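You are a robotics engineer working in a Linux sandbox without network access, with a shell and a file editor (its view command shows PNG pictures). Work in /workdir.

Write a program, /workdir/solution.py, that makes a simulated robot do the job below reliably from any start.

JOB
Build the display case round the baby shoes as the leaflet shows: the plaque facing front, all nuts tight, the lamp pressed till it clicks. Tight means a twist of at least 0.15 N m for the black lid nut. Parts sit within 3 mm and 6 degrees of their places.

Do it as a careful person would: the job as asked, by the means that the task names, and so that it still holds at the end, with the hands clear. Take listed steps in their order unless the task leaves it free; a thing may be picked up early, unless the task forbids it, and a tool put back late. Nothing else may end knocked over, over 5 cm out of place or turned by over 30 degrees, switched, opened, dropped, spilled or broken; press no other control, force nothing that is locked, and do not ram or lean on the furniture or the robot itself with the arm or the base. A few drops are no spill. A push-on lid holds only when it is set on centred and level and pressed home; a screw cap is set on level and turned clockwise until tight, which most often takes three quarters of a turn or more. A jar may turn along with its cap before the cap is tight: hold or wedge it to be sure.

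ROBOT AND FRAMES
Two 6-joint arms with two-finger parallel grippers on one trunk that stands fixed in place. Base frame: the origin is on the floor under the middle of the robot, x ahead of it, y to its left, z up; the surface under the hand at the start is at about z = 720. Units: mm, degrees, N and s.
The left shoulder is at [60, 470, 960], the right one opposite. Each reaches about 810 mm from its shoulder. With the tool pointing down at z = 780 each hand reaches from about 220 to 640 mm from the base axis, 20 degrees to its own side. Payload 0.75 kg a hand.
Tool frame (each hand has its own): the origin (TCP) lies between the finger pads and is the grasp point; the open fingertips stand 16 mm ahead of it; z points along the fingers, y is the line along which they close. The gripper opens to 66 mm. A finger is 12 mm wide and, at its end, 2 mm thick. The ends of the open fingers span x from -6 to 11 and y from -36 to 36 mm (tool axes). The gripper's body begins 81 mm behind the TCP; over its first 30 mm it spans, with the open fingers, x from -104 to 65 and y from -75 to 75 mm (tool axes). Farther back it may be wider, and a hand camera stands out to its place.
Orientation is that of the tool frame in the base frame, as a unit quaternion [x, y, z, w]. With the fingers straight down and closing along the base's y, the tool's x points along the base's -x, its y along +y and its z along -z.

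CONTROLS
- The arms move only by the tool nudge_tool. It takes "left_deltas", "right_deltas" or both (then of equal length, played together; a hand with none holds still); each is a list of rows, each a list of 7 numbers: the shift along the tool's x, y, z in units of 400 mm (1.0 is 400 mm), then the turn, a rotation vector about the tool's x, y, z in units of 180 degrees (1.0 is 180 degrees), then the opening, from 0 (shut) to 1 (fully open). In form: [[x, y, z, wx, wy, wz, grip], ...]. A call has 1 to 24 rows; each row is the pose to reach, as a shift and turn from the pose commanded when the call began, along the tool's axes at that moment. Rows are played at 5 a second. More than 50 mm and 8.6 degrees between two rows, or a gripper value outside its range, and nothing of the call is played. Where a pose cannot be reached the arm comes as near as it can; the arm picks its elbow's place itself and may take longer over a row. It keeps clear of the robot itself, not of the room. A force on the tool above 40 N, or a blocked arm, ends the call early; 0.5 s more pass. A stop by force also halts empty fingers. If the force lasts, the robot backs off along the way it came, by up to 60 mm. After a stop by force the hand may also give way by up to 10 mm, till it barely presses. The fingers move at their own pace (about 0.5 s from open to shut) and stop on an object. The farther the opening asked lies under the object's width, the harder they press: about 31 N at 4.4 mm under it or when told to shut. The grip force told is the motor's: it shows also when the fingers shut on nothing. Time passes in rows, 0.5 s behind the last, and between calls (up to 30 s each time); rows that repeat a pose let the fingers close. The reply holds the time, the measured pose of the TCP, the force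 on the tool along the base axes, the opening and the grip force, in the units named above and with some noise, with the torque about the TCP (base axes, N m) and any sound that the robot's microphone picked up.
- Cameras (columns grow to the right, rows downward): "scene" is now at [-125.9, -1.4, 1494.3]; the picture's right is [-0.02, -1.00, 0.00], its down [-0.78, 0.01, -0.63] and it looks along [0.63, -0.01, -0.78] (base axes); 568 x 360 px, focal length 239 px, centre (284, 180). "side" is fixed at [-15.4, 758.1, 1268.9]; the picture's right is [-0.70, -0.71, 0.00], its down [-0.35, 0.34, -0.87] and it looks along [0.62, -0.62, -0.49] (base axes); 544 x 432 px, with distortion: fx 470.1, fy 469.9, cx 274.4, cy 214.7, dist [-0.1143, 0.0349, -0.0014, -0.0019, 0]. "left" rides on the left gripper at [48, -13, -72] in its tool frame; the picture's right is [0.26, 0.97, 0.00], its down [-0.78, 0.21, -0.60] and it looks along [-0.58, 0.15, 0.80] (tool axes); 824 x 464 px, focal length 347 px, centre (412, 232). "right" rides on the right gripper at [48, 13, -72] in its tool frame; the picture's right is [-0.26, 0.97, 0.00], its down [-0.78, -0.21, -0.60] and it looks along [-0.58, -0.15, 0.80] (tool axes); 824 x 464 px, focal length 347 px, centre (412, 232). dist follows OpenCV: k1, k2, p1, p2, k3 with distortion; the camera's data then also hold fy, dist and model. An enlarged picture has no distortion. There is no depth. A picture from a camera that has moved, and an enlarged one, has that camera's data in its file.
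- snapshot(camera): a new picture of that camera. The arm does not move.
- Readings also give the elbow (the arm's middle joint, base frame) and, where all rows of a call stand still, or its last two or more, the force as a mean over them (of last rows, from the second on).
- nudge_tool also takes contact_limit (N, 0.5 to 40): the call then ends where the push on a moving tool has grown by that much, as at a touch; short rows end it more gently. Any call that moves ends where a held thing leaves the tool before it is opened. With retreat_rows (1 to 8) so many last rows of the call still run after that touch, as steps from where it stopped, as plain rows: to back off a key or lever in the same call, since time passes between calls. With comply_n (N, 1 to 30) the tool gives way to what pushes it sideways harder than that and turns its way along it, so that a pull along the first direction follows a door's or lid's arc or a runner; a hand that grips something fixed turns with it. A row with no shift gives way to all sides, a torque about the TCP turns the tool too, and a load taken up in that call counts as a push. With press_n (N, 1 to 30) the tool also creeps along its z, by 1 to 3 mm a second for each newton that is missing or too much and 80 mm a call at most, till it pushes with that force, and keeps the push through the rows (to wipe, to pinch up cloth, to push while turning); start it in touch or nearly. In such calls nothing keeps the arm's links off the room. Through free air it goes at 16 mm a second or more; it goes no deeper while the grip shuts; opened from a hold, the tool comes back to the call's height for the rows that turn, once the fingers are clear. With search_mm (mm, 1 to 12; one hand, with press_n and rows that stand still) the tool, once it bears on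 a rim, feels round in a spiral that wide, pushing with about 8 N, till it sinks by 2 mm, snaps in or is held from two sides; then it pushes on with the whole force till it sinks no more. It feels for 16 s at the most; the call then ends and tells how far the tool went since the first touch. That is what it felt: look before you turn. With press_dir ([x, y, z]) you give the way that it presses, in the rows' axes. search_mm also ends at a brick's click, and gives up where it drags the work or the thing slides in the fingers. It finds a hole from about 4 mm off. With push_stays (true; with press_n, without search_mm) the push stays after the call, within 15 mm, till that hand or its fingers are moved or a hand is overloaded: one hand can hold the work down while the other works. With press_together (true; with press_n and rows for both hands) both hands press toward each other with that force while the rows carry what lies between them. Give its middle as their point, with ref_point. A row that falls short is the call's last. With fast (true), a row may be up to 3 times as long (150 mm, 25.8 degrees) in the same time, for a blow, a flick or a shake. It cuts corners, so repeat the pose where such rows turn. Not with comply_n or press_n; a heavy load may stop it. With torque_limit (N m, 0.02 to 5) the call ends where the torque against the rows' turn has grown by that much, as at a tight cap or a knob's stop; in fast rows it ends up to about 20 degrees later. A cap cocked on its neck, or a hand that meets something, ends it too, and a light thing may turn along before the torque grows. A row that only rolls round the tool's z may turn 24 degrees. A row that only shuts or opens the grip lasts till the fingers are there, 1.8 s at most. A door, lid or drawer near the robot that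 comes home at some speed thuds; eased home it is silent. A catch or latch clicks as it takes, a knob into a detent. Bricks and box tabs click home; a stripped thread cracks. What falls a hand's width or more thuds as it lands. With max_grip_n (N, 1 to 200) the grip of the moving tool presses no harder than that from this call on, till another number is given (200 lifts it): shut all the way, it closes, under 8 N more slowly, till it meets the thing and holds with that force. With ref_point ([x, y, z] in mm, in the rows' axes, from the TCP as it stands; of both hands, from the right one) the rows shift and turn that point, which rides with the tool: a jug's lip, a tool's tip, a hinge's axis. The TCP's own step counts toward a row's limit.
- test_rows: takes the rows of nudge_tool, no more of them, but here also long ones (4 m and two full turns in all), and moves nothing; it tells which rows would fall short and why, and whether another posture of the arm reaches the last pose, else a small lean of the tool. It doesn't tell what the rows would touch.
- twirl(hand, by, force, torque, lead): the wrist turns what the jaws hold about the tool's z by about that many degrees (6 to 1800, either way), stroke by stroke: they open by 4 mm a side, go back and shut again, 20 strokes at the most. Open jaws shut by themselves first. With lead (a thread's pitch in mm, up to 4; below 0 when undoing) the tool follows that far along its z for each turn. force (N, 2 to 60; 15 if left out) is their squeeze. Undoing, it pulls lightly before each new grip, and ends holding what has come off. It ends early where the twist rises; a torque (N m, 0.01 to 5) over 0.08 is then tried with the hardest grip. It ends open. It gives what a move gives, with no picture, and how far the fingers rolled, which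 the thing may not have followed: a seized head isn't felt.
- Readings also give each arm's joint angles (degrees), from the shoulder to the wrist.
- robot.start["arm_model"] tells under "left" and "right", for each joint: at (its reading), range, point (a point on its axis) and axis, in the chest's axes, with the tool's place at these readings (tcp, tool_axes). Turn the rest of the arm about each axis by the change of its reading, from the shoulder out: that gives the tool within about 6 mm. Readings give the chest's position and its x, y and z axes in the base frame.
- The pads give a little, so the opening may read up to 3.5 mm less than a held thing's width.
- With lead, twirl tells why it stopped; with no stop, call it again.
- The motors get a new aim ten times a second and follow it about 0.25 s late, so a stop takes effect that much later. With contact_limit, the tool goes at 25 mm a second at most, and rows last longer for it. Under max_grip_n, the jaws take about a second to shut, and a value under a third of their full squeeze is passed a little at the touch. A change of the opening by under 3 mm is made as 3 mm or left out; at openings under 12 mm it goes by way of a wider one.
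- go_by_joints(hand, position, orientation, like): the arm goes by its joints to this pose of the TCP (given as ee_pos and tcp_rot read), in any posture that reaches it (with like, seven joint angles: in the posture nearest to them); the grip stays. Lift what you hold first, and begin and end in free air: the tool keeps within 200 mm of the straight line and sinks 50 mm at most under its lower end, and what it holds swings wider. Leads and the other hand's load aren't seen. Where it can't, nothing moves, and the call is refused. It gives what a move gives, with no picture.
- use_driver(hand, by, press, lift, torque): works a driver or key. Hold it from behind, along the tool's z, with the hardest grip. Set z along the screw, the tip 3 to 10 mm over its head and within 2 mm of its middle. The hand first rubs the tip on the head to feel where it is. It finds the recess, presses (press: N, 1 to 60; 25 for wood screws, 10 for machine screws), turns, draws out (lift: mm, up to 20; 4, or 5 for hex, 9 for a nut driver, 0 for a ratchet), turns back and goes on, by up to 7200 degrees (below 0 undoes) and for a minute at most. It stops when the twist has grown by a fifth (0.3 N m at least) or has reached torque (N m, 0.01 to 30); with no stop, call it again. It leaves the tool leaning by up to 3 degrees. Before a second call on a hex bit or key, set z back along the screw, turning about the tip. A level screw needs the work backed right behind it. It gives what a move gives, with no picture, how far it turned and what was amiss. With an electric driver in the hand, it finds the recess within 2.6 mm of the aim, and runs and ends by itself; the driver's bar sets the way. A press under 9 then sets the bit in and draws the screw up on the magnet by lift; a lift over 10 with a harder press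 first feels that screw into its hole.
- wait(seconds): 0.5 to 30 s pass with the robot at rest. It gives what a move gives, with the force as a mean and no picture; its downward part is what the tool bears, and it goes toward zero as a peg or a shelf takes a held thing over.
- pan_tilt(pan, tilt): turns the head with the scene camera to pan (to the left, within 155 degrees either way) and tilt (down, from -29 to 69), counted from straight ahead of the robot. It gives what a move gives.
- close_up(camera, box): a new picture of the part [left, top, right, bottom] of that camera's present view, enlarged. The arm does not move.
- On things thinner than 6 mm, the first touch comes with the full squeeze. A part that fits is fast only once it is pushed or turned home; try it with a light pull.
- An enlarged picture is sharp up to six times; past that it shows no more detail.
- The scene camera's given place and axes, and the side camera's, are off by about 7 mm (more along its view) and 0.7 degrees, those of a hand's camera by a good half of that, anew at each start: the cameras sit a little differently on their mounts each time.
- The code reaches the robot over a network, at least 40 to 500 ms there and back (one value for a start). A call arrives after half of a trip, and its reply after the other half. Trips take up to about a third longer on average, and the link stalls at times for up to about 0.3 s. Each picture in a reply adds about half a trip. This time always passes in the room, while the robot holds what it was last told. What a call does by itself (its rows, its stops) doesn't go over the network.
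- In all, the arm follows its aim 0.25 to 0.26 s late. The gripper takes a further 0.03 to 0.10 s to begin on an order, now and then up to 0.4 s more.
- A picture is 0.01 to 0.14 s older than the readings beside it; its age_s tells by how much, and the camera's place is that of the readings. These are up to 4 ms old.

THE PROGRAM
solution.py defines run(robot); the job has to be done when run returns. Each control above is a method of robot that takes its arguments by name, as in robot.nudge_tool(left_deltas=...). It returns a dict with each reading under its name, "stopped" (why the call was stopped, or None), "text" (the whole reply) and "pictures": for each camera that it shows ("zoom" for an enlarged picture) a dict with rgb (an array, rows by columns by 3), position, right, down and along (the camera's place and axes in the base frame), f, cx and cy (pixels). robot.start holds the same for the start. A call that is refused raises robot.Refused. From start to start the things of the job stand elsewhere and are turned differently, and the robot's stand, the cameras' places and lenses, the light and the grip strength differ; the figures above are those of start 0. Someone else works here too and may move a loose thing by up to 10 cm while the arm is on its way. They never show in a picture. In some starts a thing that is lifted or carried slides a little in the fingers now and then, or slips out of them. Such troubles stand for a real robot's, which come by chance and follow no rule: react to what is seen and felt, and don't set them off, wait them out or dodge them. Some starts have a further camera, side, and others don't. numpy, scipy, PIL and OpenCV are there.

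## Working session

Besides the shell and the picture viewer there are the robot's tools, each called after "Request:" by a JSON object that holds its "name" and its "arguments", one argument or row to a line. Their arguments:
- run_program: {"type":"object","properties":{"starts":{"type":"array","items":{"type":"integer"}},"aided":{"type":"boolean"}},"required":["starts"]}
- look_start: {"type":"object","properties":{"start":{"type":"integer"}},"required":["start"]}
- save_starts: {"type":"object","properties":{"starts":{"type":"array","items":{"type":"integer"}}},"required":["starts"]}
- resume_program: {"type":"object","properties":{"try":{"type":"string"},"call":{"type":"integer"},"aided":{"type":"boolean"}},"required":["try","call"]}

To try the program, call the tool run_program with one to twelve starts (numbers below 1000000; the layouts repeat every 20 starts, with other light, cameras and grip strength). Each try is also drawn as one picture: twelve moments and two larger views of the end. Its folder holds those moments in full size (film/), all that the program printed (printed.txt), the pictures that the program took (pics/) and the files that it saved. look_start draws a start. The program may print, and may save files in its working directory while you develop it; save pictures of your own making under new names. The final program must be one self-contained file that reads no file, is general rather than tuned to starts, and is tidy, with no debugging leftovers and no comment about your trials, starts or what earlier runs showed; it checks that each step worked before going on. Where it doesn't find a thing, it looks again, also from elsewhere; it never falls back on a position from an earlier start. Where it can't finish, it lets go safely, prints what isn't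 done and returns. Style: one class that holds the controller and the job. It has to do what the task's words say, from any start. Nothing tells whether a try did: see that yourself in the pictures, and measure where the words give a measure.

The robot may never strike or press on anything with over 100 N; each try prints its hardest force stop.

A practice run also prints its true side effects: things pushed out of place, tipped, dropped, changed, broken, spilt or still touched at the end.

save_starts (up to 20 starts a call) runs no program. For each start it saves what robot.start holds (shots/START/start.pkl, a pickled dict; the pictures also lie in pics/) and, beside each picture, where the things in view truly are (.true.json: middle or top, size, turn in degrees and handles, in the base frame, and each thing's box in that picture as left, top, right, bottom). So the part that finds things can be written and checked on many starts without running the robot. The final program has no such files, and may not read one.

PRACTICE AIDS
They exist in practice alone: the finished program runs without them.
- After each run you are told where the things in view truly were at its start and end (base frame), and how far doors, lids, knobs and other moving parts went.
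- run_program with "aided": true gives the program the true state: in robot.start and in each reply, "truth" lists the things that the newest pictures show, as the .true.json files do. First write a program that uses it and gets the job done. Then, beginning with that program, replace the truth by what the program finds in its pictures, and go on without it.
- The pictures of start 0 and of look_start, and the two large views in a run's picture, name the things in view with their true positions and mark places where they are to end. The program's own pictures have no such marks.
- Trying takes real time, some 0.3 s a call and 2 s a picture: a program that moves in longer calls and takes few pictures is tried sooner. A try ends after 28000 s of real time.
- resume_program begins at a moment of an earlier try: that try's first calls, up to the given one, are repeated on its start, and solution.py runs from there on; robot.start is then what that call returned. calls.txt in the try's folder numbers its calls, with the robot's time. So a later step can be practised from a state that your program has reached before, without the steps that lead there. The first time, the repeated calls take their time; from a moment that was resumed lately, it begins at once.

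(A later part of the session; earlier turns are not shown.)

```bash
cd /workdir && cat src/i_skills.py src/z_run.txt
```

```text
    # ------------------------------------------------------------ taking things

    def calibrate(self, arm):
        """Measures the camera against the fingers, and the arm against the base."""
        fingers = node(arm.tool, shift(), kind=kind('fingers', finger_edges(OPEN), [NOTHING], 360))
        toward = unit(np.r_[where(self.base)[:2, 3] - arm.shoulder[:2], 0])
        heading, seen = np.arctan2(toward[1], toward[0]) / DEG, 0
        self.make_way(arm)
        for back, height, yaw, tilt, arm.opening in ((170, 190, 0, 0, OPEN), (90, 150, 50, -5, 40), (20, 170, 150, -25, 24),
                                                     (110, 150, -55, 10, OPEN)):
            turn = spin(Z, heading + yaw * arm.side) @ spin(Y, -tilt) @ DOWN
            self.travel(arm, frame(where(self.base)[:3, 3] - back * toward + height * Z) @ turn)
            view = self.snapshot(arm.camera)
            self.observe(view, fingers, model=finger_edges(arm.gap))
            seen += self.see_case(view)
        if seen < 2:
            raise RuntimeError(f'the {arm.name} hand does not see the base')

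    def settle(self, arm, goal):
        for tolerance in (1.2, 2.5, 3.5):
            if np.linalg.norm(self.miss(arm, goal)[:3]) > tolerance:
                self.follow(arm, [goal])

    def reach_for(self, arm, thing, grasp, opening, distances):
        """Brings the open fingers round a thing, looking at it from these distances on the way; tells whether it was there."""
        def goal(distance):
            return self.within_reach(arm, self.leaned(arm, where(thing) @ grasp) @ shift(z=-distance))

        arm.opening = OPEN if thing.parent is None else opening
        self.travel(arm, goal(distances[0]))
        for distance in distances[1:] + (7,):
            if not self.look(arm, thing)[0] and thing.parent is None:
                return False
            arm.opening = opening
            self.move(arm, goal(distance), pace=16)
        self.move(arm, goal(0), pace=8)
        self.settle(arm, goal(0))
        if np.linalg.norm(self.miss(arm, goal(0))[:3]) > 4.5:
            arm.shunned.append(goal(0))
            raise RuntimeError(f'the fingers do not get round the {thing.kind.name}')
        return True

    def squeeze(self, arm, sort):
        self.set_opening(arm, 0)
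        if not least_gap(sort) < arm.gap < sort.width * 1.45 + 3:
            arm.shunned.append(where(arm.tool))
            raise RuntimeError(f'the fingers missed the {sort.name}')

    def close_on(self, arm, thing, grasp):
        """Shuts the fingers on a thing, which they draw to their middle."""
        self.squeeze(arm, thing.kind)
        off = step_between(shift(), frame(-PAD) @ inverse(where(arm.tool)) @ where(thing) @ grasp @ frame(PAD))
        self.note('  closed off', off, 'gap', arm.gap, 'force', arm.reply[arm.name + '_grip_force'])
        thing.parent, thing.pose, arm.held = arm.grip, frame(-PAD) @ inverse(grasp), thing
        arm.grip.pose = nudged(frame(PAD), off * [1, 0, 1, 0, 1, 0])
        self.admit(thing, np.zeros(6))
        self.admit(arm.grip, [1.0, 0.4, 1.0, 1.0, 2.0, 1.0 if thing.kind.period else 0.1])

    def pick(self, plan):
        arm, thing = plan.arm, plan.thing
        above = thing.kind.height - plan.grasp[2, 3] + 28
        self.make_way(arm)
        if not self.reach_for(arm, thing, plan.grasp, plan.opening, (above + 45, above)):
            arm.shunned.append(where(thing) @ plan.grasp)
            self.mirages.append((thing.kind.name, where(thing)[:3, 3]))
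            self.lose(thing)
            raise RuntimeError(f'the {thing.kind.name} is not where it was')
        thing.home = where(thing)
        self.close_on(arm, thing, plan.grasp)
        self.move(arm, self.within_reach(arm, shift(z=35) @ where(arm.tool)), pace=10)
        self.look(arm, thing)

    def withdraw(self, arm, distance):
        """Opens the fingers where they press on something, and draws them back."""
        if arm.opening < arm.gap - 1.5:
            self.set_opening(arm, arm.gap + 10)
        self.move(arm, self.within_reach(arm, where(arm.tool) @ shift(z=-distance)), pace=16, learn=False)

    def pass_on(self, giver, passing):
        taker, thing = passing.arm, giver.held
        self.travel(giver, passing.meeting @ self.in_hand(giver))
        self.look(giver, thing)
        self.reach_for(taker, thing, passing.grasp, min(thing.kind.width + 20, OPEN), (60, 35))
        self.close_on(taker, thing, passing.grasp)
        giver.held = None
        self.set_opening(giver, min(thing.kind.width + 20, OPEN))
        self.withdraw(giver, 60)
        self.make_way(taker)
        self.look(taker, thing)

    # ------------------------------------------------------------ putting things in

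    def in_hand(self, arm):
        """The tool's pose in the frame of the thing that it holds."""
        return inverse(arm.grip.pose @ arm.held.pose)

    def carrying(self, arm, pose):
        """The tool's pose when the thing that it holds has this pose in the base's frame."""
        return where(self.base) @ pose @ self.in_hand(arm)

    def on_base(self, thing):
        return inverse(where(self.base)) @ where(thing)

    def offset(self, thing, seat):
        """The step from a seat to where the thing's middle is, in the base's axes."""
        middle = frame(seat[:3, 3] + thing.kind.height / 2 * Z)
        return step_between(middle, self.on_base(thing) @ inverse(seat) @ middle)

    def guided(self, spot, seat):
        """The seat, moved as far as the parts that form its opening lie off their own."""
        if not spot.guides:
            return seat
        level = seat[2, 3] + spot.depth
        meant = np.array([np.r_[guide.seats[0, :2, 3], level] for guide in spot.guides])
        found = np.array([apply(self.on_base(guide.thing), Z * (level - guide.seats[0, 2, 3])) for guide in spot.guides])
        turn = np.cross(unit(meant[0] - meant[-1]), unit(found[0] - found[-1]))[2]
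        return shift(*(found - meant).mean(0)[:2]) @ seat @ frame(turn=Z * turn)

    def touched(self, arm):
        """Allows for what may have given way at a touch."""
        self.loosen(self.base, [0.3, 0.3, 0, 0, 0, 0.15])
        self.loosen(arm.grip, [0.15, 0, 0.15, 0.1, 1.8 if arm.held.kind.pane else 0.6, 0.1])
        for guide in self.other(arm).watched[1:]:
            self.loosen(guide, [0.1, 0.1, 0.1, 0.15, 0.15, 0.6])

    def watch(self, arm, guides):
        """Turns the other hand's camera on the face of the held pane, which its own hand sees only edge on."""
        other, pane = self.other(arm), arm.held
        half = pane.kind.solids[..., 0].max()
        points = apply(where(pane), list(itertools.product((-half, half), (0,), (-70, -40, -10, 30))))
        stand = self.vantage([other], points, [side * where(pane)[:3, 1] + Z / 2 for side in (1, -1)], arm)
        self.note('  watch', stand and (apply(inverse(where(pane)) @ stand.pose, other.camera.pose[:3, 3]), stand.pose[:3, 3]))
        if stand is not None:
            other.opening = OPEN
            self.travel(other, stand.pose)
            self.look(other, pane)
            other.watched = [pane] + guides

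    def feel_in(self, arm, up, down, feet, spread, pivot=(0, 0, 0)):
        """Lowers the held thing from the pose up to the pose down until its feet go in; tells whether they did.

        Each try is made where the opening most likely lies, given where the feet have met its rim so far. spread is the
        doubt about the opening, as a shift along the thing's x and y and a turn about the pivot.
        """
        thing, feet = arm.held, np.array(feet, float)
        about = up @ frame(pivot)
        draws = np.random.default_rng(0).normal(size=(300, 3)) * spread * np.repeat([1, 2], 150)[:, None]
        guesses = [about @ shift(x, y) @ spin(Z, yaw) @ inverse(about) for x, y, yaw in np.vstack([np.zeros(3), draws])]
        openings = np.array([apply(guess @ down, feet)[:, :2] for guess in guesses])
        near = np.exp(-np.linalg.norm(openings[:, None] - openings, axis=3).max(2) ** 2 / thing.kind.play ** 2 / 2)
        odds, sunk = np.ones(len(guesses)), apply(down, feet)[:, 2].mean() + 2.6
        for attempt in range(12):
            aside = guesses[(near @ odds).argmax() if attempt else 0]
            self.follow(arm, [self.carrying(arm, shift(z=2.5) @ aside @ up)], learn=attempt == 0)
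            self.follow(arm, [self.carrying(arm, aside @ up)])
            self.follow(arm, self.line(self.carrying(arm, aside @ up), self.carrying(arm, aside @ down), 3), learn=False)
            self.touched(arm)
            if thing.kind.pane or attempt % 4 == 3:
                self.study(arm, thing)
            landed = apply(self.on_base(thing), feet)
            self.note('  hop', attempt, 'aim', (apply(aside @ down, feet) - apply(down, feet))[0, :2], 'landed', (landed - apply(down, feet)).ravel(), 'F', arm.reply[arm.name + '_force'], 'grip', step_between(frame(PAD), arm.grip.pose))
            if landed[:, 2].mean() < sunk:
                return True
            odds *= 1 - 0.85 * np.exp(-(np.linalg.norm(openings - landed[:, :2], axis=2).max(1) / thing.kind.play) ** 4)
        return False

    def feel_in_level(self, arm, seat, mouth):
        feet = arm.held.kind.feet
        yaw = 0.5 / np.abs(feet).max() / DEG if len(feet) > 1 else 0
        return self.feel_in(arm, shift(z=mouth + 2) @ seat, shift(z=mouth - 4.5) @ seat, feet, [0.5, 0.5, yaw])

    def feel_in_by_ends(self, arm, seat, mouth):
        """Puts one corner of a pane into its groove, holds it in there and lowers the other."""
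        half = arm.held.kind.solids[..., 0].max()

        def leaning(end, along, height, rise):
            return seat @ shift(end * half + end * along, 0, mouth + height) @ spin(Y, end * rise / (2 * half) / DEG) @ shift(-end * half)

        end = min((1, -1), key=lambda end: self.strain(arm, self.carrying(arm, leaning(end, 0, 4, 10))))
        first, second = (end * half, 0, 0), (-end * half, 0, 0)
        return (self.feel_in(arm, leaning(end, -1.0, 2, 10), leaning(end, -1.0, -5, 10), [first], [0.3, 0.6, 0])
                and self.feel_in(arm, leaning(end, 1.0, -6, 8.5), leaning(end, 1.0, -6, 0), [second], [0, 0, 0.35 / half / DEG], first))

    def lower(self, arm, seat, height, floor):
        """Lowers the held thing in steps to this height over its seat, or onto the floor; tells whether it came along."""
        thing, now = arm.held, self.offset(arm.held, seat)[2]
        for goal in np.linspace(now, height, int(np.ceil(max(now - height, 1) / 14)) + 1)[1:]:
            for push in (0, 5):
                self.move(arm, self.carrying(arm, shift(z=goal - push) @ seat), pace=6, learn=False)
                self.touched(arm)
                if thing.kind.pane or push:
                    self.study(arm, thing)
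                self.note('  lower', goal - push, self.offset(thing, seat), 'F', arm.reply[arm.name + '_force'])
                if self.offset(thing, seat)[2] < max(goal + 3.5, floor + 2.5):
                    break
            else:
                return False
        return True

    def hover(self, arm, spot, seat, height):
        """Holds the thing this high over its seat and measures it there."""
        self.move(arm, self.within_reach(arm, self.carrying(arm, shift(z=height) @ seat)), pace=8)
        self.study(arm, *[guide.thing for guide in spot.guides], arm.held)

    def insert(self, arm, spot, seat):
        """Brings the held thing down into its seat."""
        thing, guides = arm.held, [guide.thing for guide in spot.guides]
        by_ends = len(guides) == 2
        if np.linalg.norm(self.offset(thing, seat)[:2]) > 10:
            self.travel(arm, self.carrying(arm, shift(z=spot.depth + 30) @ seat))
            self.study(arm, *guides, thing)
        self.hover(arm, spot, seat, spot.depth + (16 if by_ends else 10))
        if by_ends:
            self.watch(arm, guides)
        if not spot.mouths and not self.lower(arm, seat, -2.5, 1):
            raise RuntimeError(f'something is in the way of the {thing.kind.name}')
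        for mouth, height in zip(spot.mouths, [mouth + 5 for mouth in spot.mouths[1:]] + [spot.rest - 2.5]):
            for attempt in range(4):
                if attempt or by_ends or mouth < spot.depth:
                    self.hover(arm, spot, seat, mouth + 8)
                feel_in = self.feel_in_by_ends if by_ends else self.feel_in_level
                if feel_in(arm, self.guided(spot, seat), mouth) and self.lower(arm, seat, height, spot.rest):
                    break
            else:
                arm.shunned.append(where(arm.tool))
                self.move(arm, self.within_reach(arm, self.carrying(arm, shift(z=spot.depth + 15) @ seat)), pace=8)
                raise RuntimeError(f'the {thing.kind.name} does not go in')
        self.note('seated', self.offset(thing, seat))

    def release(self, arm):
        """Takes the push off the held thing, lets it go, draws back and looks where it stays."""
        self.send(arm, [self.aim_for(arm, arm.joints, np.zeros(6))] * 2)
        thing, depth, arm.held = arm.held, arm.held.kind.height - self.in_hand(arm)[2, 3], None
        thing.parent, thing.pose = self.base, self.on_base(thing)
        self.admit(thing, [1, 1, 1, 1, 1, 1.5])
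        self.withdraw(arm, depth + 36)
        self.set_opening(arm, max(arm.opening, 40))
        self.loosen(self.base, [0.5, 0.5, 0, 0, 0, 0.3])
        return self.study(arm, thing)[0]

    def sits(self, thing, spot):
        """Whether a thing lies in its place."""
        off = min((self.offset(thing, seat) for seat in spot.seats), key=lambda off: abs(off[5]))
        self.note('released', off)
        return np.hypot(*off[:2]) < 3.5 and off[2] < spot.rest + 3 and np.hypot(*off[3:5]) < 6 and (abs(off[5]) < 6 or not spot.kind.period)

    def level(self, thing, seat):
        """Takes a released thing to lie flat at the height of this seat."""
        thing.pose = shift(*thing.pose[:2, 3], seat[2, 3]) @ spin(Z, yaw_of(thing.pose))
        self.admit(thing, [1, 1, 0.3, 0.2, 0.2, 1])

    def leave_loose(self, thing):
        thing.parent, thing.pose = None, where(thing)
        self.admit(thing, [1.5, 1.5, 0.7, 0.7, 0.7, 2])

    def set_aside(self, arm):
        """Puts the held thing back in its stand, or else on the nearest free spot."""
        thing, sort, obstacles = arm.held, arm.held.kind, self.obstacles(arm.held)
        poses = sorted(self.free_spots(thing), key=lambda pose: np.linalg.norm(pose[:3, 3] - where(thing)[:3, 3]))
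        spots = [self.resting_place(sort, thing.home, sort.stand_solids[..., 2].max())] if len(sort.stand_solids) else []
        spots += [self.resting_place(sort, pose @ spin(Z, turn)) for pose in poses for turn in (0, 180)]
        options = ((spot, seat) for spot in spots for seat in spot.seats for tool in [self.carrying(arm, seat)]
                   if self.strain(arm, np.array([tool, shift(z=30) @ tool])).max() < 2
                   and self.crowding(arm, [tool], sort.width + 8, obstacles) < np.inf)
        for spot, seat in itertools.islice(options, 3):
            try:
                self.insert(arm, spot, seat)
                break
            except RuntimeError:
                if arm.held is None:
                    raise
        else:
            self.lower(arm, self.on_base(thing), -200, -200)
        self.release(arm)
        self.leave_loose(thing)

    # ------------------------------------------------------------ the job

    def fill(self, spot):
        """Brings a part to its place, by way of a resting place or the other hand where it has to."""
        def loose():
            return [thing for thing in self.things if thing.kind is spot.kind and thing.parent is None]

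        while spot.thing is None:
            if not loose() or not all(thing.sought for thing in self.lost):
                self.search()
            plan = self.plan(loose(), spot)
            if plan is None:
                for thing in loose():
                    self.lose(thing)
                raise RuntimeError(f'no {spot.kind.name} is found within reach')
            arm, thing = plan.arm, plan.thing
            self.pick(plan)
            if plan.passing is not None:
                self.pass_on(arm, plan.passing)
                arm = plan.passing.arm
            self.insert(arm, plan.spot, plan.seat)
            seen = self.release(arm)
            self.note('  seen', seen)
            if plan.spot is spot and not self.sits(thing, spot):
                self.leave_loose(thing)
                raise RuntimeError(f'the {spot.kind.name} does not sit in its place')
            if plan.spot is not spot or spot.kind is LID:
                self.level(thing, plan.seat)
            if plan.spot is spot:
                spot.thing = thing
            else:
                self.leave_loose(thing)

    def tighten(self, spot):
        """Screws a nut down stroke by stroke, until its twist stops the hand twice at the same place."""
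        nut, plan = spot.thing, self.turning_plan(spot)
        if plan is None:
            raise RuntimeError('no hand can turn the nut')
        arm, grasps, opening = plan.arm, plan.grasps, NUT.width + 12
        self.note('TURN', arm.name, 'tilt', -np.degrees(np.arcsin(np.hypot(*grasps[0][:2, 2]))), 'rows', len(grasps) - 1)
        self.make_way(arm)
        turned, stopped = 0.0, False
        while turned < 2600:
            nut.pose = shift(z=spot.rest) @ spot.seats[0]
            self.admit(nut, [0.3, 0.3, 0.7, 0.2, 0.2, 0])
            if turned == 0 or stopped:
                self.reach_for(arm, nut, grasps[0], opening, (45, 25))
            else:
                self.follow(arm, list(where(nut) @ grasps[-2::-1]))
                self.look(arm, nut)
                self.settle(arm, where(nut) @ grasps[0])
            self.squeeze(arm, NUT)
            before = where(arm.tool)
            reply = self.follow(arm, list(where(nut) @ grasps[1:]), learn=False, torque_limit=0.27 if turned < 1800 else 0.18)
            angle = max((30 - yaw_of(where(arm.tool) @ inverse(before))) % 360 - 30, 1)
            self.note('  stroke', angle, turned, 'z', self.offset(nut, spot.seats[0]), 'gap', arm.gap, reply[arm.name + '_force'], reply[arm.name + '_torque'], reply['stopped'])
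            turned, spot.rest = turned + angle, max(spot.rest - angle / 360, 0)
            self.loosen(self.base, [0.2, 0.2, 0, 0, 0, 0.15])
            self.set_opening(arm, opening)
            tight, stopped = stopped and angle < 35, 'torque' in (reply['stopped'] or '')
            if reply['stopped']:
                self.withdraw(arm, 40)
            if tight and stopped:
                return
        raise RuntimeError('the nut does not get tight')

    def press(self, spot, clicks):
        """Presses the lamp with the shut fingertips, harder each time, until more than so many clicks have been heard."""
        lamp = spot.thing
        touches = np.array([shift(z=LAMP.height) @ spin(Z, turn) @ spin(Y, -tilt) @ DOWN @ shift(-PAD[0], 0, -16)
                            for turn in range(0, 360, 15) for tilt in range(-45, 1, 5)])
        poses = frame(where(lamp)[:3, 3]) @ touches
        costs = np.array([np.maximum(self.strain(arm, poses), self.strain(arm, shift(z=25) @ poses)) for arm in self.arms])
        side, index = np.unravel_index(np.argmin(costs + 8 * (1 + touches[:, 2, 2])), costs.shape)
        arm = self.arms[side]

        def touch(height):
            return frame(where(lamp)[:3, 3] + height * Z) @ touches[index]

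        self.make_way(arm)
        arm.opening = 0
        self.travel(arm, touch(25))
        self.study(arm, lamp)
        self.move(arm, touch(4), touch(0), pace=5)
        for push in (8, 14, 20, 26, 32):
            self.send(arm, [self.aim_for(arm, self.joints_for(arm, touch(-2)), np.eye(6)[1], push)] * 3)
            self.note('  press', push, self.miss(arm, touch(0)), arm.reply[arm.name + '_force'], 'clicks', self.clicks - clicks)
            if self.clicks > clicks and push >= 20:
                break
        self.move(arm, touch(35), pace=6, learn=False)
        if self.clicks == clicks:
            arm.shunned.append(touch(0))
            raise RuntimeError('the lamp does not click')

    def free_hands(self):
        """Draws the empty hands back, and sets down what a hand holds."""
        for arm in self.arms:
            if arm.held is None and not arm.parked:
                self.withdraw(arm, 45)
        for arm in self.arms:
            if arm.held is not None:
                self.make_way(arm)
                self.set_aside(arm)

    def persist(self, work, *arguments, tries=6):
        """Does a piece of work, and begins it again after a setback."""
        for attempt in range(tries):
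            try:
                if attempt:
                    self.free_hands()
                return work(*arguments)
            except (RuntimeError, self.robot.Refused) as error:
                setback = error
                print(f'Setback: {setback}.')
                self.note('SETBACK', setback)
        raise RuntimeError(setback)

    def complete(self, spot):
        clicks = self.clicks
        self.persist(self.fill, spot)
        if spot.kind is NUT:
            self.persist(self.tighten, spot)
        if spot.kind is LAMP:
            self.persist(self.press, spot, clicks)
        spot.done = True

    def stand_clear(self):
        self.free_hands()
        for arm in self.arms:
            self.park(arm)

    def build(self):
        spots = [spot for step in self.steps for spot in step]
        try:
            self.survey()
            for arm in self.arms:
                self.persist(self.calibrate, arm, tries=2)
            for spot in spots:
                self.complete(spot)
        except (RuntimeError, self.robot.Refused) as error:
            print(f'Giving up: {error}.')
        try:
            self.persist(self.stand_clear, tries=3)
        except RuntimeError:
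            print('The hands could not be drawn clear.')
        undone = [spot.kind.name for spot in spots if not spot.done]
        print('Not done: ' + ', '.join(undone) + '.' if undone else 'The display case is built.')


def run(robot):
    DisplayCase(robot).build()
```

```bash
cd /workdir && cat dev/log.py dev/r1.py dev/fake.py dev/sub.py build.py
```

```text
import pickle,time,os,traceback
np.set_printoptions(precision=1,suppress=True,linewidth=220)
class Spy:
    def __init__(s,robot,job): s.r,s.job,s.n,s.t=robot,job,0,0; s.start=robot.start; s.Refused=robot.Refused
    def __getattr__(s,name):
        def call(**kw):
            r=getattr(s.r,name)(**kw); s.n+=1; s.t=r.get('time_s',s.t)
            extra={k:v for k,v in kw.items() if k not in('left_deltas','right_deltas','position','orientation','press_dir','camera','box')}
            if name not in('snapshot','close_up'):
                txt=' | '.join(l for l in r['text'].splitlines() if l.strip() and not l.startswith(('time_s','left_','right_','chest','head pan')))
                if r['stopped'] or 'heard' in r['text']: s.job.note('   CALL',name,extra,'stopped',r['stopped'],txt[:500])
            return r
        return call
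class Dev(DisplayCase):
    def __init__(s,robot):
        s.f=open('log.txt','w'); os.makedirs('ov',exist_ok=True); s.robot=Spy(robot,s); s.cur=None; s.kept=[]; s.moves=[]
        if 'scene' not in robot.start.get('pictures',{}): robot.start['pictures']=pickle.load(open('/workdir/shots/0/start.pkl','rb'))['pictures']
        super().__init__(s.robot)
    def note(s,*a):
        print(f'[{s.robot.n} t{s.robot.t:.0f}]',*[np.round(x,2) if isinstance(x,(float,np.floating)) else x for x in a],file=s.f,flush=True)
    def snapshot(s,camera,box=None):
        v=super().snapshot(camera,box); v.n=s.robot.n; return v
    def sight(s,view,thing,model=None):
        f=super().sight(view,thing,model); f.view,f.thing,f.model=view,thing,thing.kind.model if model is None else model; s.last=f; return f
    def believe(s,fit): s.last=fit; super().believe(fit)
    def observe(s,view,thing,loose=None,errors=None,model=None):
        start=inverse(where(view.camera))@where(thing)
        ok=super().observe(view,thing,loose,errors,model); f=s.last
        if f.shown>0: s.note('     see',view.camera.name,thing.kind.name,'ok' if ok else 'NO',f'm{f.match:.2f} n{f.shown:.0f}',f.step,'sd',np.sqrt(np.diag(f.doubt)))
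        if hasattr(view,'n') and f.shown>0:
            to=inverse(where(view.camera))
            solids=apply(to,np.vstack([s.obstacles(thing,True)]+[s.arm_solids(a,a.camera is not view.camera) for a in s.arms if thing.parent is not a.tool]))
            if s.cur is None or s.cur[0] is not view: s.cur=(view,np.ascontiguousarray(view.image[...,::-1]))
            im=s.cur[1]
            for u in visible_samples(view,f.model,f.pose,solids,5).pixels.round().astype(int): im[u[1]:u[1]+2,u[0]:u[0]+2]=((0,255,0) if thing is s.base else (255,255,0)) if ok else (0,0,255)
            cv2.putText(im,str(view.n),(4,20),0,.7,(255,0,255),2); cv2.imwrite(f'ov/{view.n:04d}.jpg',im,[1,85])
            s.kept.append(dict(n=view.n,f=view.f,centre=view.centre,name=thing.kind.name,start=start,prior=f.prior,pose=f.pose,ok=ok,match=f.match,solids=solids.astype(np.float32),held=any(a.held is thing for a in s.arms),cam=view.camera.name,gap=[a.gap for a in s.arms],tool=[to@where(a.tool) for a in s.arms]))
        return ok
    def plan(s,things,spot):
        p=super().plan(things,spot)
        if p: s.note('PLAN',spot.kind.name,spot.seats[0][:3,3],p.arm.name,'tilt',-np.degrees(np.arcsin(p.grasp[2,0])),'hold',apply(p.grasp,PAD),'cost',p.cost,'pass' if p.passing else '', 'relay' if p.spot is not spot else '')
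        return p
    def follow(s,arm,poses,learn=True,**o):
        q0,tr=arm.joints.copy(),arm.trim.copy(); r=super().follow(arm,poses,learn,**o)
        s.moves.append(dict(n=s.robot.n,arm=arm.name,q0=q0,want=s.joints_for(arm,poses[-1]),prev=s.joints_for(arm,poses[-2]) if len(poses)>1 else q0,got=arm.joints.copy(),aim=backward(arm.shoulder,arm.command),trim=tr,learn=learn,miss=where(arm.tool)[:3,3]-poses[-1][:3,3],k=len(poses),held=arm.held and arm.held.kind.name,F=r[arm.name+'_force'],M=r[arm.name+'_torque'],step=arm.in_step))
        return r
    def save(s):
        class P(pickle.Pickler):
            def persistent_id(_,o): return next((k for k,v in globals().items() if v is o),None) if isinstance(o,Record) and hasattr(o,'period') else None
        for a in s.arms: a.reply={k:v for k,v in a.reply.items() if k!='pictures'}
        P(open(f'ck{s.robot.n}.pkl','wb')).dump(({k:v for k,v in vars(s).items() if k not in('f','robot','cur','kept','last','moves','steps','survey','calibrate')},[[(p.thing,p.done,p.rest) for p in st] for st in s.steps],s.robot.n))
    def load(s,path):
        class U(pickle.Unpickler):
            def persistent_load(_,k): return globals()[k]
        d,th,s.robot.n=U(open(path,'rb')).load(); vars(s).update(d)
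        for st,t in zip(s.steps,th):
            for p,x in zip(st,t): p.thing,p.done,p.rest=x
    def finish(s):
        pickle.dump(s.moves,open('moves.pkl','wb'))
        pickle.dump(s.kept,open('kept.pkl','wb')); s.note('END cpu',time.process_time())
    def complete(s,spot):
        if spot.done: return
        s.save()
        try: super().complete(spot)
        except RuntimeError as e:
            s.note('FAIL',e); print('FAIL',spot.kind.name,e); s.fails=getattr(s,'fails',0)+1
            if s.fails>1 or spot.kind is POST or spot.kind is LID: raise
            s.persist(s.free_hands,tries=2)
def attempt(job,resume=None):
    if resume: job.load(resume); job.survey=lambda:None; job.calibrate=lambda a:None; sv=vars(job).copy()
    try: job.build()
    except Exception: job.note('CRASH',traceback.format_exc()); print(traceback.format_exc())
    finally: job.finish()
def run(robot):
    attempt(Dev(robot))
"""Smoke test without the simulator: ideal arm, no pictures."""
import sys,pickle,os
os.makedirs('/tmp/fake',exist_ok=True); os.chdir('/tmp/fake')
exec(compile(open('/workdir/solution.py').read(),'/workdir/solution.py','exec'))
W=open('/workdir/dev/test_plan.py').read(); start=pickle.load(open('/workdir/shots/0/start.pkl','rb'))
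class Fake:
    Refused=ValueError
    def __init__(s):
        s.start=start; s.cmd={h:frame(start[h+'_ee_pos'],Rotation.from_quat(start[h+'_tcp_rot']).as_matrix()) for h in('left','right')}; s.gap=dict(left=66,right=66); s.t=0; s.prev={}
    def rep(s):
        r=dict(time_s=s.t,stopped=None,text='')
        for h,T in s.cmd.items():
            sh=np.array([60,470 if h=='left' else -470,960.]); q=backward(sh,T); T=forward(sh,q+sag(q))
            r.update({h+'_ee_pos':T[:3,3],h+'_tcp_rot':Rotation.from_matrix(T[:3,:3]).as_quat(),h+'_finger_gap':s.gap[h],h+'_grip_force':0,h+'_force':[0,0,0],h+'_torque':[0,0,0]})
        return r
    def nudge_tool(s,**k):
        old=dict(s.cmd)
        for h in s.cmd:
            rows=k.get(h+'_deltas')
            if rows:
                assert len(rows)<=24; last=s.cmd[h]
                for r in rows:
                    T=nudged(s.cmd[h],np.array(r[:6])*[400,400,400,180,180,180]); d=step_between(last,T); last=T
                    assert np.linalg.norm(d[:3])<=50 and np.linalg.norm(d[3:])<=8.6 and 0<=r[6]<=1,d
                s.cmd[h]=last; s.gap[h]=r[6]*66 or s.job.want; s.t+=.2*len(rows)+.8
        r=s.rep()
        if 'torque_limit' in k:
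            s.n=getattr(s,'n',0)+1
            if s.n%4 in(3,0):
                r['stopped']='the torque grew'
                if s.n%4==0: s.cmd=old; r=dict(s.rep(),stopped='the torque grew')
        if min(s.gap.values())==0 or len(k.get('left_deltas',k.get('right_deltas')))==3: r['text']='heard: snap'
        return r
    def go_by_joints(s,hand,position,orientation): s.cmd[hand]=frame(position,Rotation.from_quat(orientation).as_matrix()); s.t+=2; return s.rep()
    def twirl(s,**k): return s.rep()
    def wait(s,**k): return s.rep()
    def snapshot(s,camera): return dict(stopped=None,text='',pictures={camera:start['pictures'][camera]})
    def close_up(s,camera,box): return dict(stopped=None,text='',pictures={'zoom':start['pictures'][camera]})
dx,dy=map(int,sys.argv[1:3])
def survey(j):
    for a in j.arms: j.park(a)
    DC=DisplayCase; g=dict(globals(),DisplayCase=lambda r:j); exec(W[W.index('def world'):W.index('if __name__')],g); g['world'](dx,dy); j.lost=[]; j.area=np.array([[200,-500],[700,600.]])
    j.head=j.admit(node(None,as_view(start['pictures']['scene']).pose,name='scene',lens=as_view(start['pictures']['scene'])),np.ones(6))
    for t in j.things: j.admit(t,np.ones(6))
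Dev.survey=survey
_f=fit_edges
def fit_edges(view,model,start,doubt,solids,faint,tries=0):
    return Record(step=np.zeros(6),doubt=doubt*.5,pose=start,match=.9,support=50,shown=50,surprise=0)
_c=Dev.squeeze
def co(s,arm,sort): s.want=sort.width; fake.job=s; return _c(s,arm,sort)
Dev.squeeze=co
fake=Fake(); run(fake); os.system('grep -v " see " log.txt | cut -c1-200 | tail -%s'%(sys.argv[3] if len(sys.argv)>3 else 30))
def sub(f,a,b,n=1):
    f='/workdir/'+f; s=open(f).read(); assert a in s,(f,a); open(f,'w').write(s.replace(a,b) if n==0 else s.replace(a,b,n))
def cut(f,a,b,new):
    f='/workdir/'+f; s=open(f).read(); i=s.index(a); j=len(s) if b is None else s.index(b,i+1); open(f,'w').write(s[:i]+new+s[j:])
import glob,sys,re
tail=sys.argv[1:]
src=''.join(open(f).read() for f in sorted(glob.glob('src/[a-z]_*.py')))
if not tail: src=''.join(l for l in src.splitlines(True) if not l.lstrip().startswith('self.note('))+open('src/z_run.txt').read()
for t in tail: src+='\n\n'+open(t).read()
compile(src,'solution.py','exec'); open('solution.py','w').write(src); print(len(src.splitlines()),'lines')
```

```bash
cd /workdir && grep -h "  seen" runs/017_start*/log.txt | awk '{print $NF}' | sort | uniq -c; for d in runs/017_start*; do grep -B8 "seen False" $d/log.txt | grep -E "see |seated|seen" | cut -c1-110; done | head -70; grep -rh -i "out of reach" runs/01[5-9]*/ --include=*.txt | cut -c1-260 | head -5
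```

```text
    148 True
{'stopped': None, 'text': "time_s: 70.8\nleft_ee_pos: [184.1, 451.1, 864.1]\nleft_tcp_rot: [-0.003, 1.0, 0.002, -0.002]\nleft_force: [2.9, 1.4, -0.3]\nleft_torque: [-0.01, -0.05, -0.04]\nleft_finger_gap: 66.0\nleft_grip_force: 0.1\nleft_joint angles: [8.9, -32
```

```bash
cd /workdir && cat dev/replay.py dev/ck.py dev/test_plan.py; ls dev; grep -h "found" runs/017_start*/log.txt | sed -E 's/.*found ([a-z ]+) \[.*\] (scene|left|right) ([0-9.]+) ([0-9.]+)/\1 \2 \3 \4/' | awk '{k=$1" "$(NF-2); if(NF==5)k=$1"_"$2" "$3; m[k]=m[k]" "$(NF-1)} END{for(k in m)print k":"m[k]}' | sort | cut -c1-330
```

```text
import glob,pickle,collections,sys,json,os
exec(compile(''.join(open(f).read() for f in sorted(glob.glob('/workdir/src/[a-e]_*.py'))),'sol','exec'))
np.set_printoptions(precision=1,suppress=True,linewidth=200)
KINDS={k.name:k for k in (BASE,SHOE,POST,LID,MAT,SHORT_PANE,LONG_PANE,PANEL,PLAQUE,CUBE,NUT,LAMP)}
def kept(pat):
    for d in sorted(glob.glob(f'/workdir/runs/{pat}')):
        if os.path.exists(d+'/kept.pkl'):
            for k in pickle.load(open(d+'/kept.pkl','rb')): k['dir']=d; yield k
@functools.cache
def pics(d):
    calls=[int(l.split()[0]) for l in open(d+'/calls.txt') if l.split()[-1] in('snapshot','close_up')]
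    files=sorted((f for f in glob.glob(d+'/pics/*.png') if not os.path.basename(f).startswith('000')),key=lambda f:int(os.path.basename(f).split('_')[0]))
    return dict(zip(calls,files))
def view_of(k):
    return Record(image=np.ascontiguousarray(cv2.imread(pics(k['dir'])[k['n']])[...,::-1]),f=k['f'],centre=k['centre'])
"""load a checkpoint offline: from ck import *; j=load('017_start220',136)"""
import glob,pickle,sys,os
exec(compile(''.join(open(f).read() for f in sorted(glob.glob('/workdir/src/[a-z]_*.py')) if not f.endswith('z_run.py')),'sol','exec'))
np.set_printoptions(precision=1,suppress=True,linewidth=200)
def load(run,n):
    j=DisplayCase(Record(start=pickle.load(open('/workdir/shots/0/start.pkl','rb')))); j.note=lambda *a:None
    class U(pickle.Unpickler):
        def persistent_load(_,k): return globals()[k]
    d,th,_=U(open(f'/workdir/runs/{run}/ck{n}.pkl','rb')).load(); vars(j).update(d)
    for st,t in zip(j.steps,th):
        for p,x in zip(st,t): p.thing,p.done,p.rest=x
    return j
import sys,time,glob,pickle
src=''.join(open(f).read() for f in sorted(glob.glob('/workdir/src/[a-h]_*.py'))); exec(compile(src,'sol','exec'))
np.set_printoptions(precision=1,suppress=True,linewidth=200)
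start=pickle.load(open('/workdir/shots/0/start.pkl','rb'))
def world(dx,dy):
    j=DisplayCase(Record(start=start)); o=shift(dx,dy)
    def add(k,x,y,z,yaw=-90): t=node(None,o@shift(x,y,z)@spin(Z,yaw),kind=k); j.things.append(t); return t
    j.base=add(BASE,500,100,750,0); j.mat=add(MAT,533.5,100,730,0)
    for x in(425,503): add(SHOE,x,-135,730)
    add(PLAQUE,498,-265,730); add(CUBE,548,-289,730,20)
    for y in(10,70,130,190): add(POST,645,y,730)
    for k,x in((SHORT_PANE,563),(SHORT_PANE,598),(LONG_PANE,633),(PANEL,668)): add(k,x,-170,730)
    add(LID,578,380,742,0)
    for y in(333,386,439,492): add(NUT,428,y,730)
    add(LAMP,420,270,730)
    j.lost=[]; j.stands=[apply(where(t),t.kind.stand_solids) for t in j.things]
    return j
if __name__=='__main__':
  for dx,dy in eval(sys.argv[1]) if sys.argv[1:] else [(0,0),(-50,0),(-50,-50),(-50,-100),(-50,-150),(-100,0),(-100,-50),(-100,-100),(-100,-150),(-100,-200),(-150,-50),(-150,-100),(-150,-200)]:
    j=world(dx,dy); t0=time.time(); out=[]
    def nm(arm,g,k): return f"{arm.name[0]}{np.degrees(np.arcsin(g[2,0]))*-1:+.0f}{'d' if k is POST and abs(g[0,1]*g[1,1])>.3 else ''}"+(f"@{apply(g,PAD)[0]:.0f}" if abs(apply(g,PAD)[0])>1 else '')
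    for step in j.steps:
        for spot in step:
          while True:
            ts=[t for t in j.things if t.kind is spot.kind and t.parent is None]; p=j.plan(ts,spot)
            if not p: out.append(spot.kind.name+':XXXX'); ts[0].parent,ts[0].pose=j.base,spot.seats[0]; spot.thing=ts[0]; break
            out.append(f"{spot.kind.name[:4]}:{nm(p.arm,p.grasp,spot.kind)}{'>'+nm(p.passing.arm,p.passing.grasp,spot.kind) if p.passing else ''}/{p.cost:.0f}")
            if p.spot is spot:
                p.thing.parent,p.thing.pose=j.base,p.seat; spot.thing=p.thing
                if spot.kind is NUT: q=j.turning_plan(spot); out.append('T:XXXX' if q is None else f"T{q.arm.name[0]}{np.degrees(np.arccos(-q.grasps[0][2,2])):.0f}x{len(q.grasps)-1}")
                break
            p.thing.pose=where(j.base)@p.seat; out.append('RELAY')
    print((dx,dy),round(time.time()-t0,1),' '.join(out))
ck.py
ctl.py
fake.py
hops.py
log.py
mv.py
ovw.py
r1.py
r2.py
r3.py
replay.py
sheet.py
showfit.py
stiff.py
sub.py
test_plan.py
test_survey.py
test_survey2.py
[1143 found: within
[136 found: within
[145 found: within
[152 found: within
[159 found: within
[166 found: within
[173 found: within within
cube scene: 0.84 0.7 0.84 0.78 0.88 0.86 0.89 0.89 0.9 0.9 0.9 0.9 0.9 0.91
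green_panel scene: 0.77 0.75 0.83 0.76 0.79 0.83 0.8 0.84
lamp left: 0.92
lamp scene: 0.6 0.87 0.94 0.91 0.92 0.92 0.95 0.9
lid scene: 0.82 0.76 0.76 0.72 0.71 0.79 0.76 0.71
long_pane scene: 0.72 0.81 0.69 0.75 0.78 0.68 0.8 0.77
nut left: 0.93 0.85 0.91
nut scene: 0.91 0.91 0.9 0.91 0.91 0.94 0.92 0.92 0.92 0.65 0.59 0.92 0.92 0.92 0.91 0.91 0.92 0.92 0.91 0.91 0.95 0.95 0.94 0.94 0.94 0.94 0.93 0.92 0.95 0.93 0.93 0.93 0.94 0.93 0.93 0.93
plaque scene: 0.61 0.65 0.63 0.66 0.67 0.67 0.67 0.71
post scene: 0.81 0.84 0.8 0.78 0.79 0.77 0.83 0.81 0.81 0.82 0.8 0.78 0.75 0.79 0.84 0.81 0.78 0.88 0.84 0.85 0.81 0.8 0.85 0.82 0.78 0.8 0.82 0.79 0.77 0.79 0.82 0.83 0.81 0.75
shoe scene: 0.83 0.81 0.85 0.82 0.83 0.82 0.82 0.82 0.85 0.83 0.84 0.84 0.84 0.82 0.84 0.82
short_pane scene: 0.69 0.67 0.7 0.69 0.7 0.7 0.72 0.72 0.75 0.74 0.7 0.7 0.73 0.7 0.74 0.74
```

```bash
cd /workdir && grep -rh -o -i ".\{0,160\}out of reach.\{0,200\}" runs/01[5-9]*/ --include=*.txt | head -3; grep -h "CALL" runs/017_start*/log.txt | sed -E 's/^\[[0-9]+ t[0-9]+\] *//' | sed -E 's/[0-9]+(\.[0-9]+)?/N/g' | cut -c1-220 | sort | uniq -c | sort -rn | head -20; cat dev/showfit.py | head -40; grep -h "lamp" runs/017_start*/log.txt | grep found
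```

```text
0.04]\nleft_finger_gap: 66.0\nleft_grip_force: 0.1\nleft_joint angles: [8.9, -32.9, 0.0, 159.9, -0.2, 53.3, 9.3]\nleft_elbow: [-52.0, 487.1, 1244.0]\nleft hand out of reach, approached as far as the arm can: row 8 (row 8: the arm would meet the robot's body; short by 15.0 mm and 0.0 degrees)\nright_ee_pos: [300.7, -520.5, 1021.0]\nright_tcp_rot: [0.0, 1.0, 0.0, 0.001]\n
eft_finger_gap': 66.0, 'left_grip_force': 0.1, 'left_joint angles': [8.9, -32.9, 0.0, 159.9, -0.2, 53.3, 9.3], 'left_elbow': [-52.0, 487.1, 1244.0], 'left hand out of reach, approached as far as the arm can': "row 8 (row 8: the arm would meet the robot's body; short by 15.0 mm and 0.0 degrees)", "left joints allow a turn about the tool's z of": [10.0, 0.0], 'pictures': 
     34 CALL nudge_tool {'torque_limit': N} stopped stopped in row N (right hand): the torque grew by the amount asked; the commanded pose is now the measured one right joints allow a turn about the tool's z of: [N, -N] | stoppe
     30 CALL nudge_tool {'torque_limit': N} stopped stopped in row N (left hand): the torque grew by the amount asked; the commanded pose is now the measured one left joints allow a turn about the tool's z of: [N, -N] | stopped 
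      5 CALL nudge_tool {} stopped None left joints allow a turn about the tool's z of: [N, -N] | heard: snap
      4 CALL nudge_tool {'torque_limit': N} stopped stopped in row N (right hand): the held thing left the tool; the commanded pose is now the measured one right joints allow a turn about the tool's z of: [N, -N] | stopped in ro
      2 CALL nudge_tool {} stopped stopped in row N (left hand): the held thing left the tool; the commanded pose is now the measured one left joints allow a turn about the tool's z of: [N, -N] | stopped in row N (left hand): th
      2 CALL nudge_tool {} stopped None right joints allow a turn about the tool's z of: [N, -N] | heard: snap
      2 CALL nudge_tool {'torque_limit': N} stopped stopped in row N (right hand): the torque grew by the amount asked; the commanded pose is now the measured one right joints allow a turn about the tool's z of: [N, -N] | stops 
      1 CALL nudge_tool {} stopped stopped in row N (right hand): the held thing left the tool; the commanded pose is now the measured one right joints allow a turn about the tool's z of: [N, -N] | stopped in row N (right hand):
      1 CALL nudge_tool {} stopped stopped in row N (left hand): the force on the tool passed its limit at N N (the readings are from after the stop); the commanded pose is now the measured one left joints allow a turn about the
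      1 CALL nudge_tool {} stopped None right joints allow a turn about the tool's z of: [N, -N] | heard: snap | stops so far: N, the hardest at N N
      1 CALL nudge_tool {} stopped None left joints allow a turn about the tool's z of: [N, -N] | heard: thud
import sys; sys.path.insert(0,'/workdir/dev')
from replay import *
def draw(k,model=None,prior=None,crop=True):
    sort=KINDS[k['name']]; v=view_of(k); model=sort.model if model is None else model; so=k['solids'].astype(float)
    f=fit_edges(v,model,k['start'],k['prior'] if prior is None else prior,so,sort.faint)
    im=np.ascontiguousarray(v.image[...,::-1]); s=visible_samples(v,model,f.pose,so,10)
    if len(s.points):
        o,w=edge_candidates(v,s,4,sort.faint); sup=(w*np.exp(-o**2/2)).max(1)
        for p,n,u in zip(s.pixels,s.normals,sup):
            cv2.line(im,tuple((p-8*n).round().astype(int)),tuple((p-2*n).round().astype(int)),(0,int(255*u),int(255*(1-u))),2)
    cv2.putText(im,f"{k['dir'][-3:]} {k['n']} {k['match']:.2f}>{f.match:.2f} {f.step}",(4,20),0,.6,(255,0,255),2)
    return np.pad(im,((0,464-im.shape[0]),(0,824-im.shape[1]),(0,0))),f
def sheet(ims,cols=2,sc=1):
    while len(ims)%cols: ims.append(np.zeros_like(ims[0]))
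    cv2.imwrite('/tmp/a.jpg',cv2.resize(np.vstack([np.hstack(ims[i:i+cols]) for i in range(0,len(ims),cols)]),None,fx=sc,fy=sc,interpolation=cv2.INTER_AREA),[1,92])
if __name__=='__main__':
    ims=[]
    for a in sys.argv[2:]:
        d,n=a.split(':'); ims+=[draw(k)[0] for k in kept('*_start'+d) if k['n']==int(n) and sys.argv[1] in k['name']][:1]
    sheet(ims)
[11 t5] found lamp [152.7  59.1 -19.5] scene 0.6 29.1
[997 t1283] found lamp [-123.   262.7  -22.5] left 0.92 87.76
[11 t6] found lamp [-54.3 161.2 -22. ] scene 0.87 52.76
[11 t5] found lamp [-120.6  116.6  -21.1] scene 0.94 66.33
[11 t5] found lamp [-68.7 172.4 -22. ] scene 0.91 63.94
[11 t4] found lamp [-118.2  378.   -24.8] scene 0.92 62.72
[11 t5] found lamp [-68.4 172.1 -22. ] scene 0.92 57.09
[11 t5] found lamp [-94.4 165.5 -22. ] scene 0.95 57.44
[11 t5] found lamp [-68.4 172.5 -22. ] scene 0.9 54.52
```

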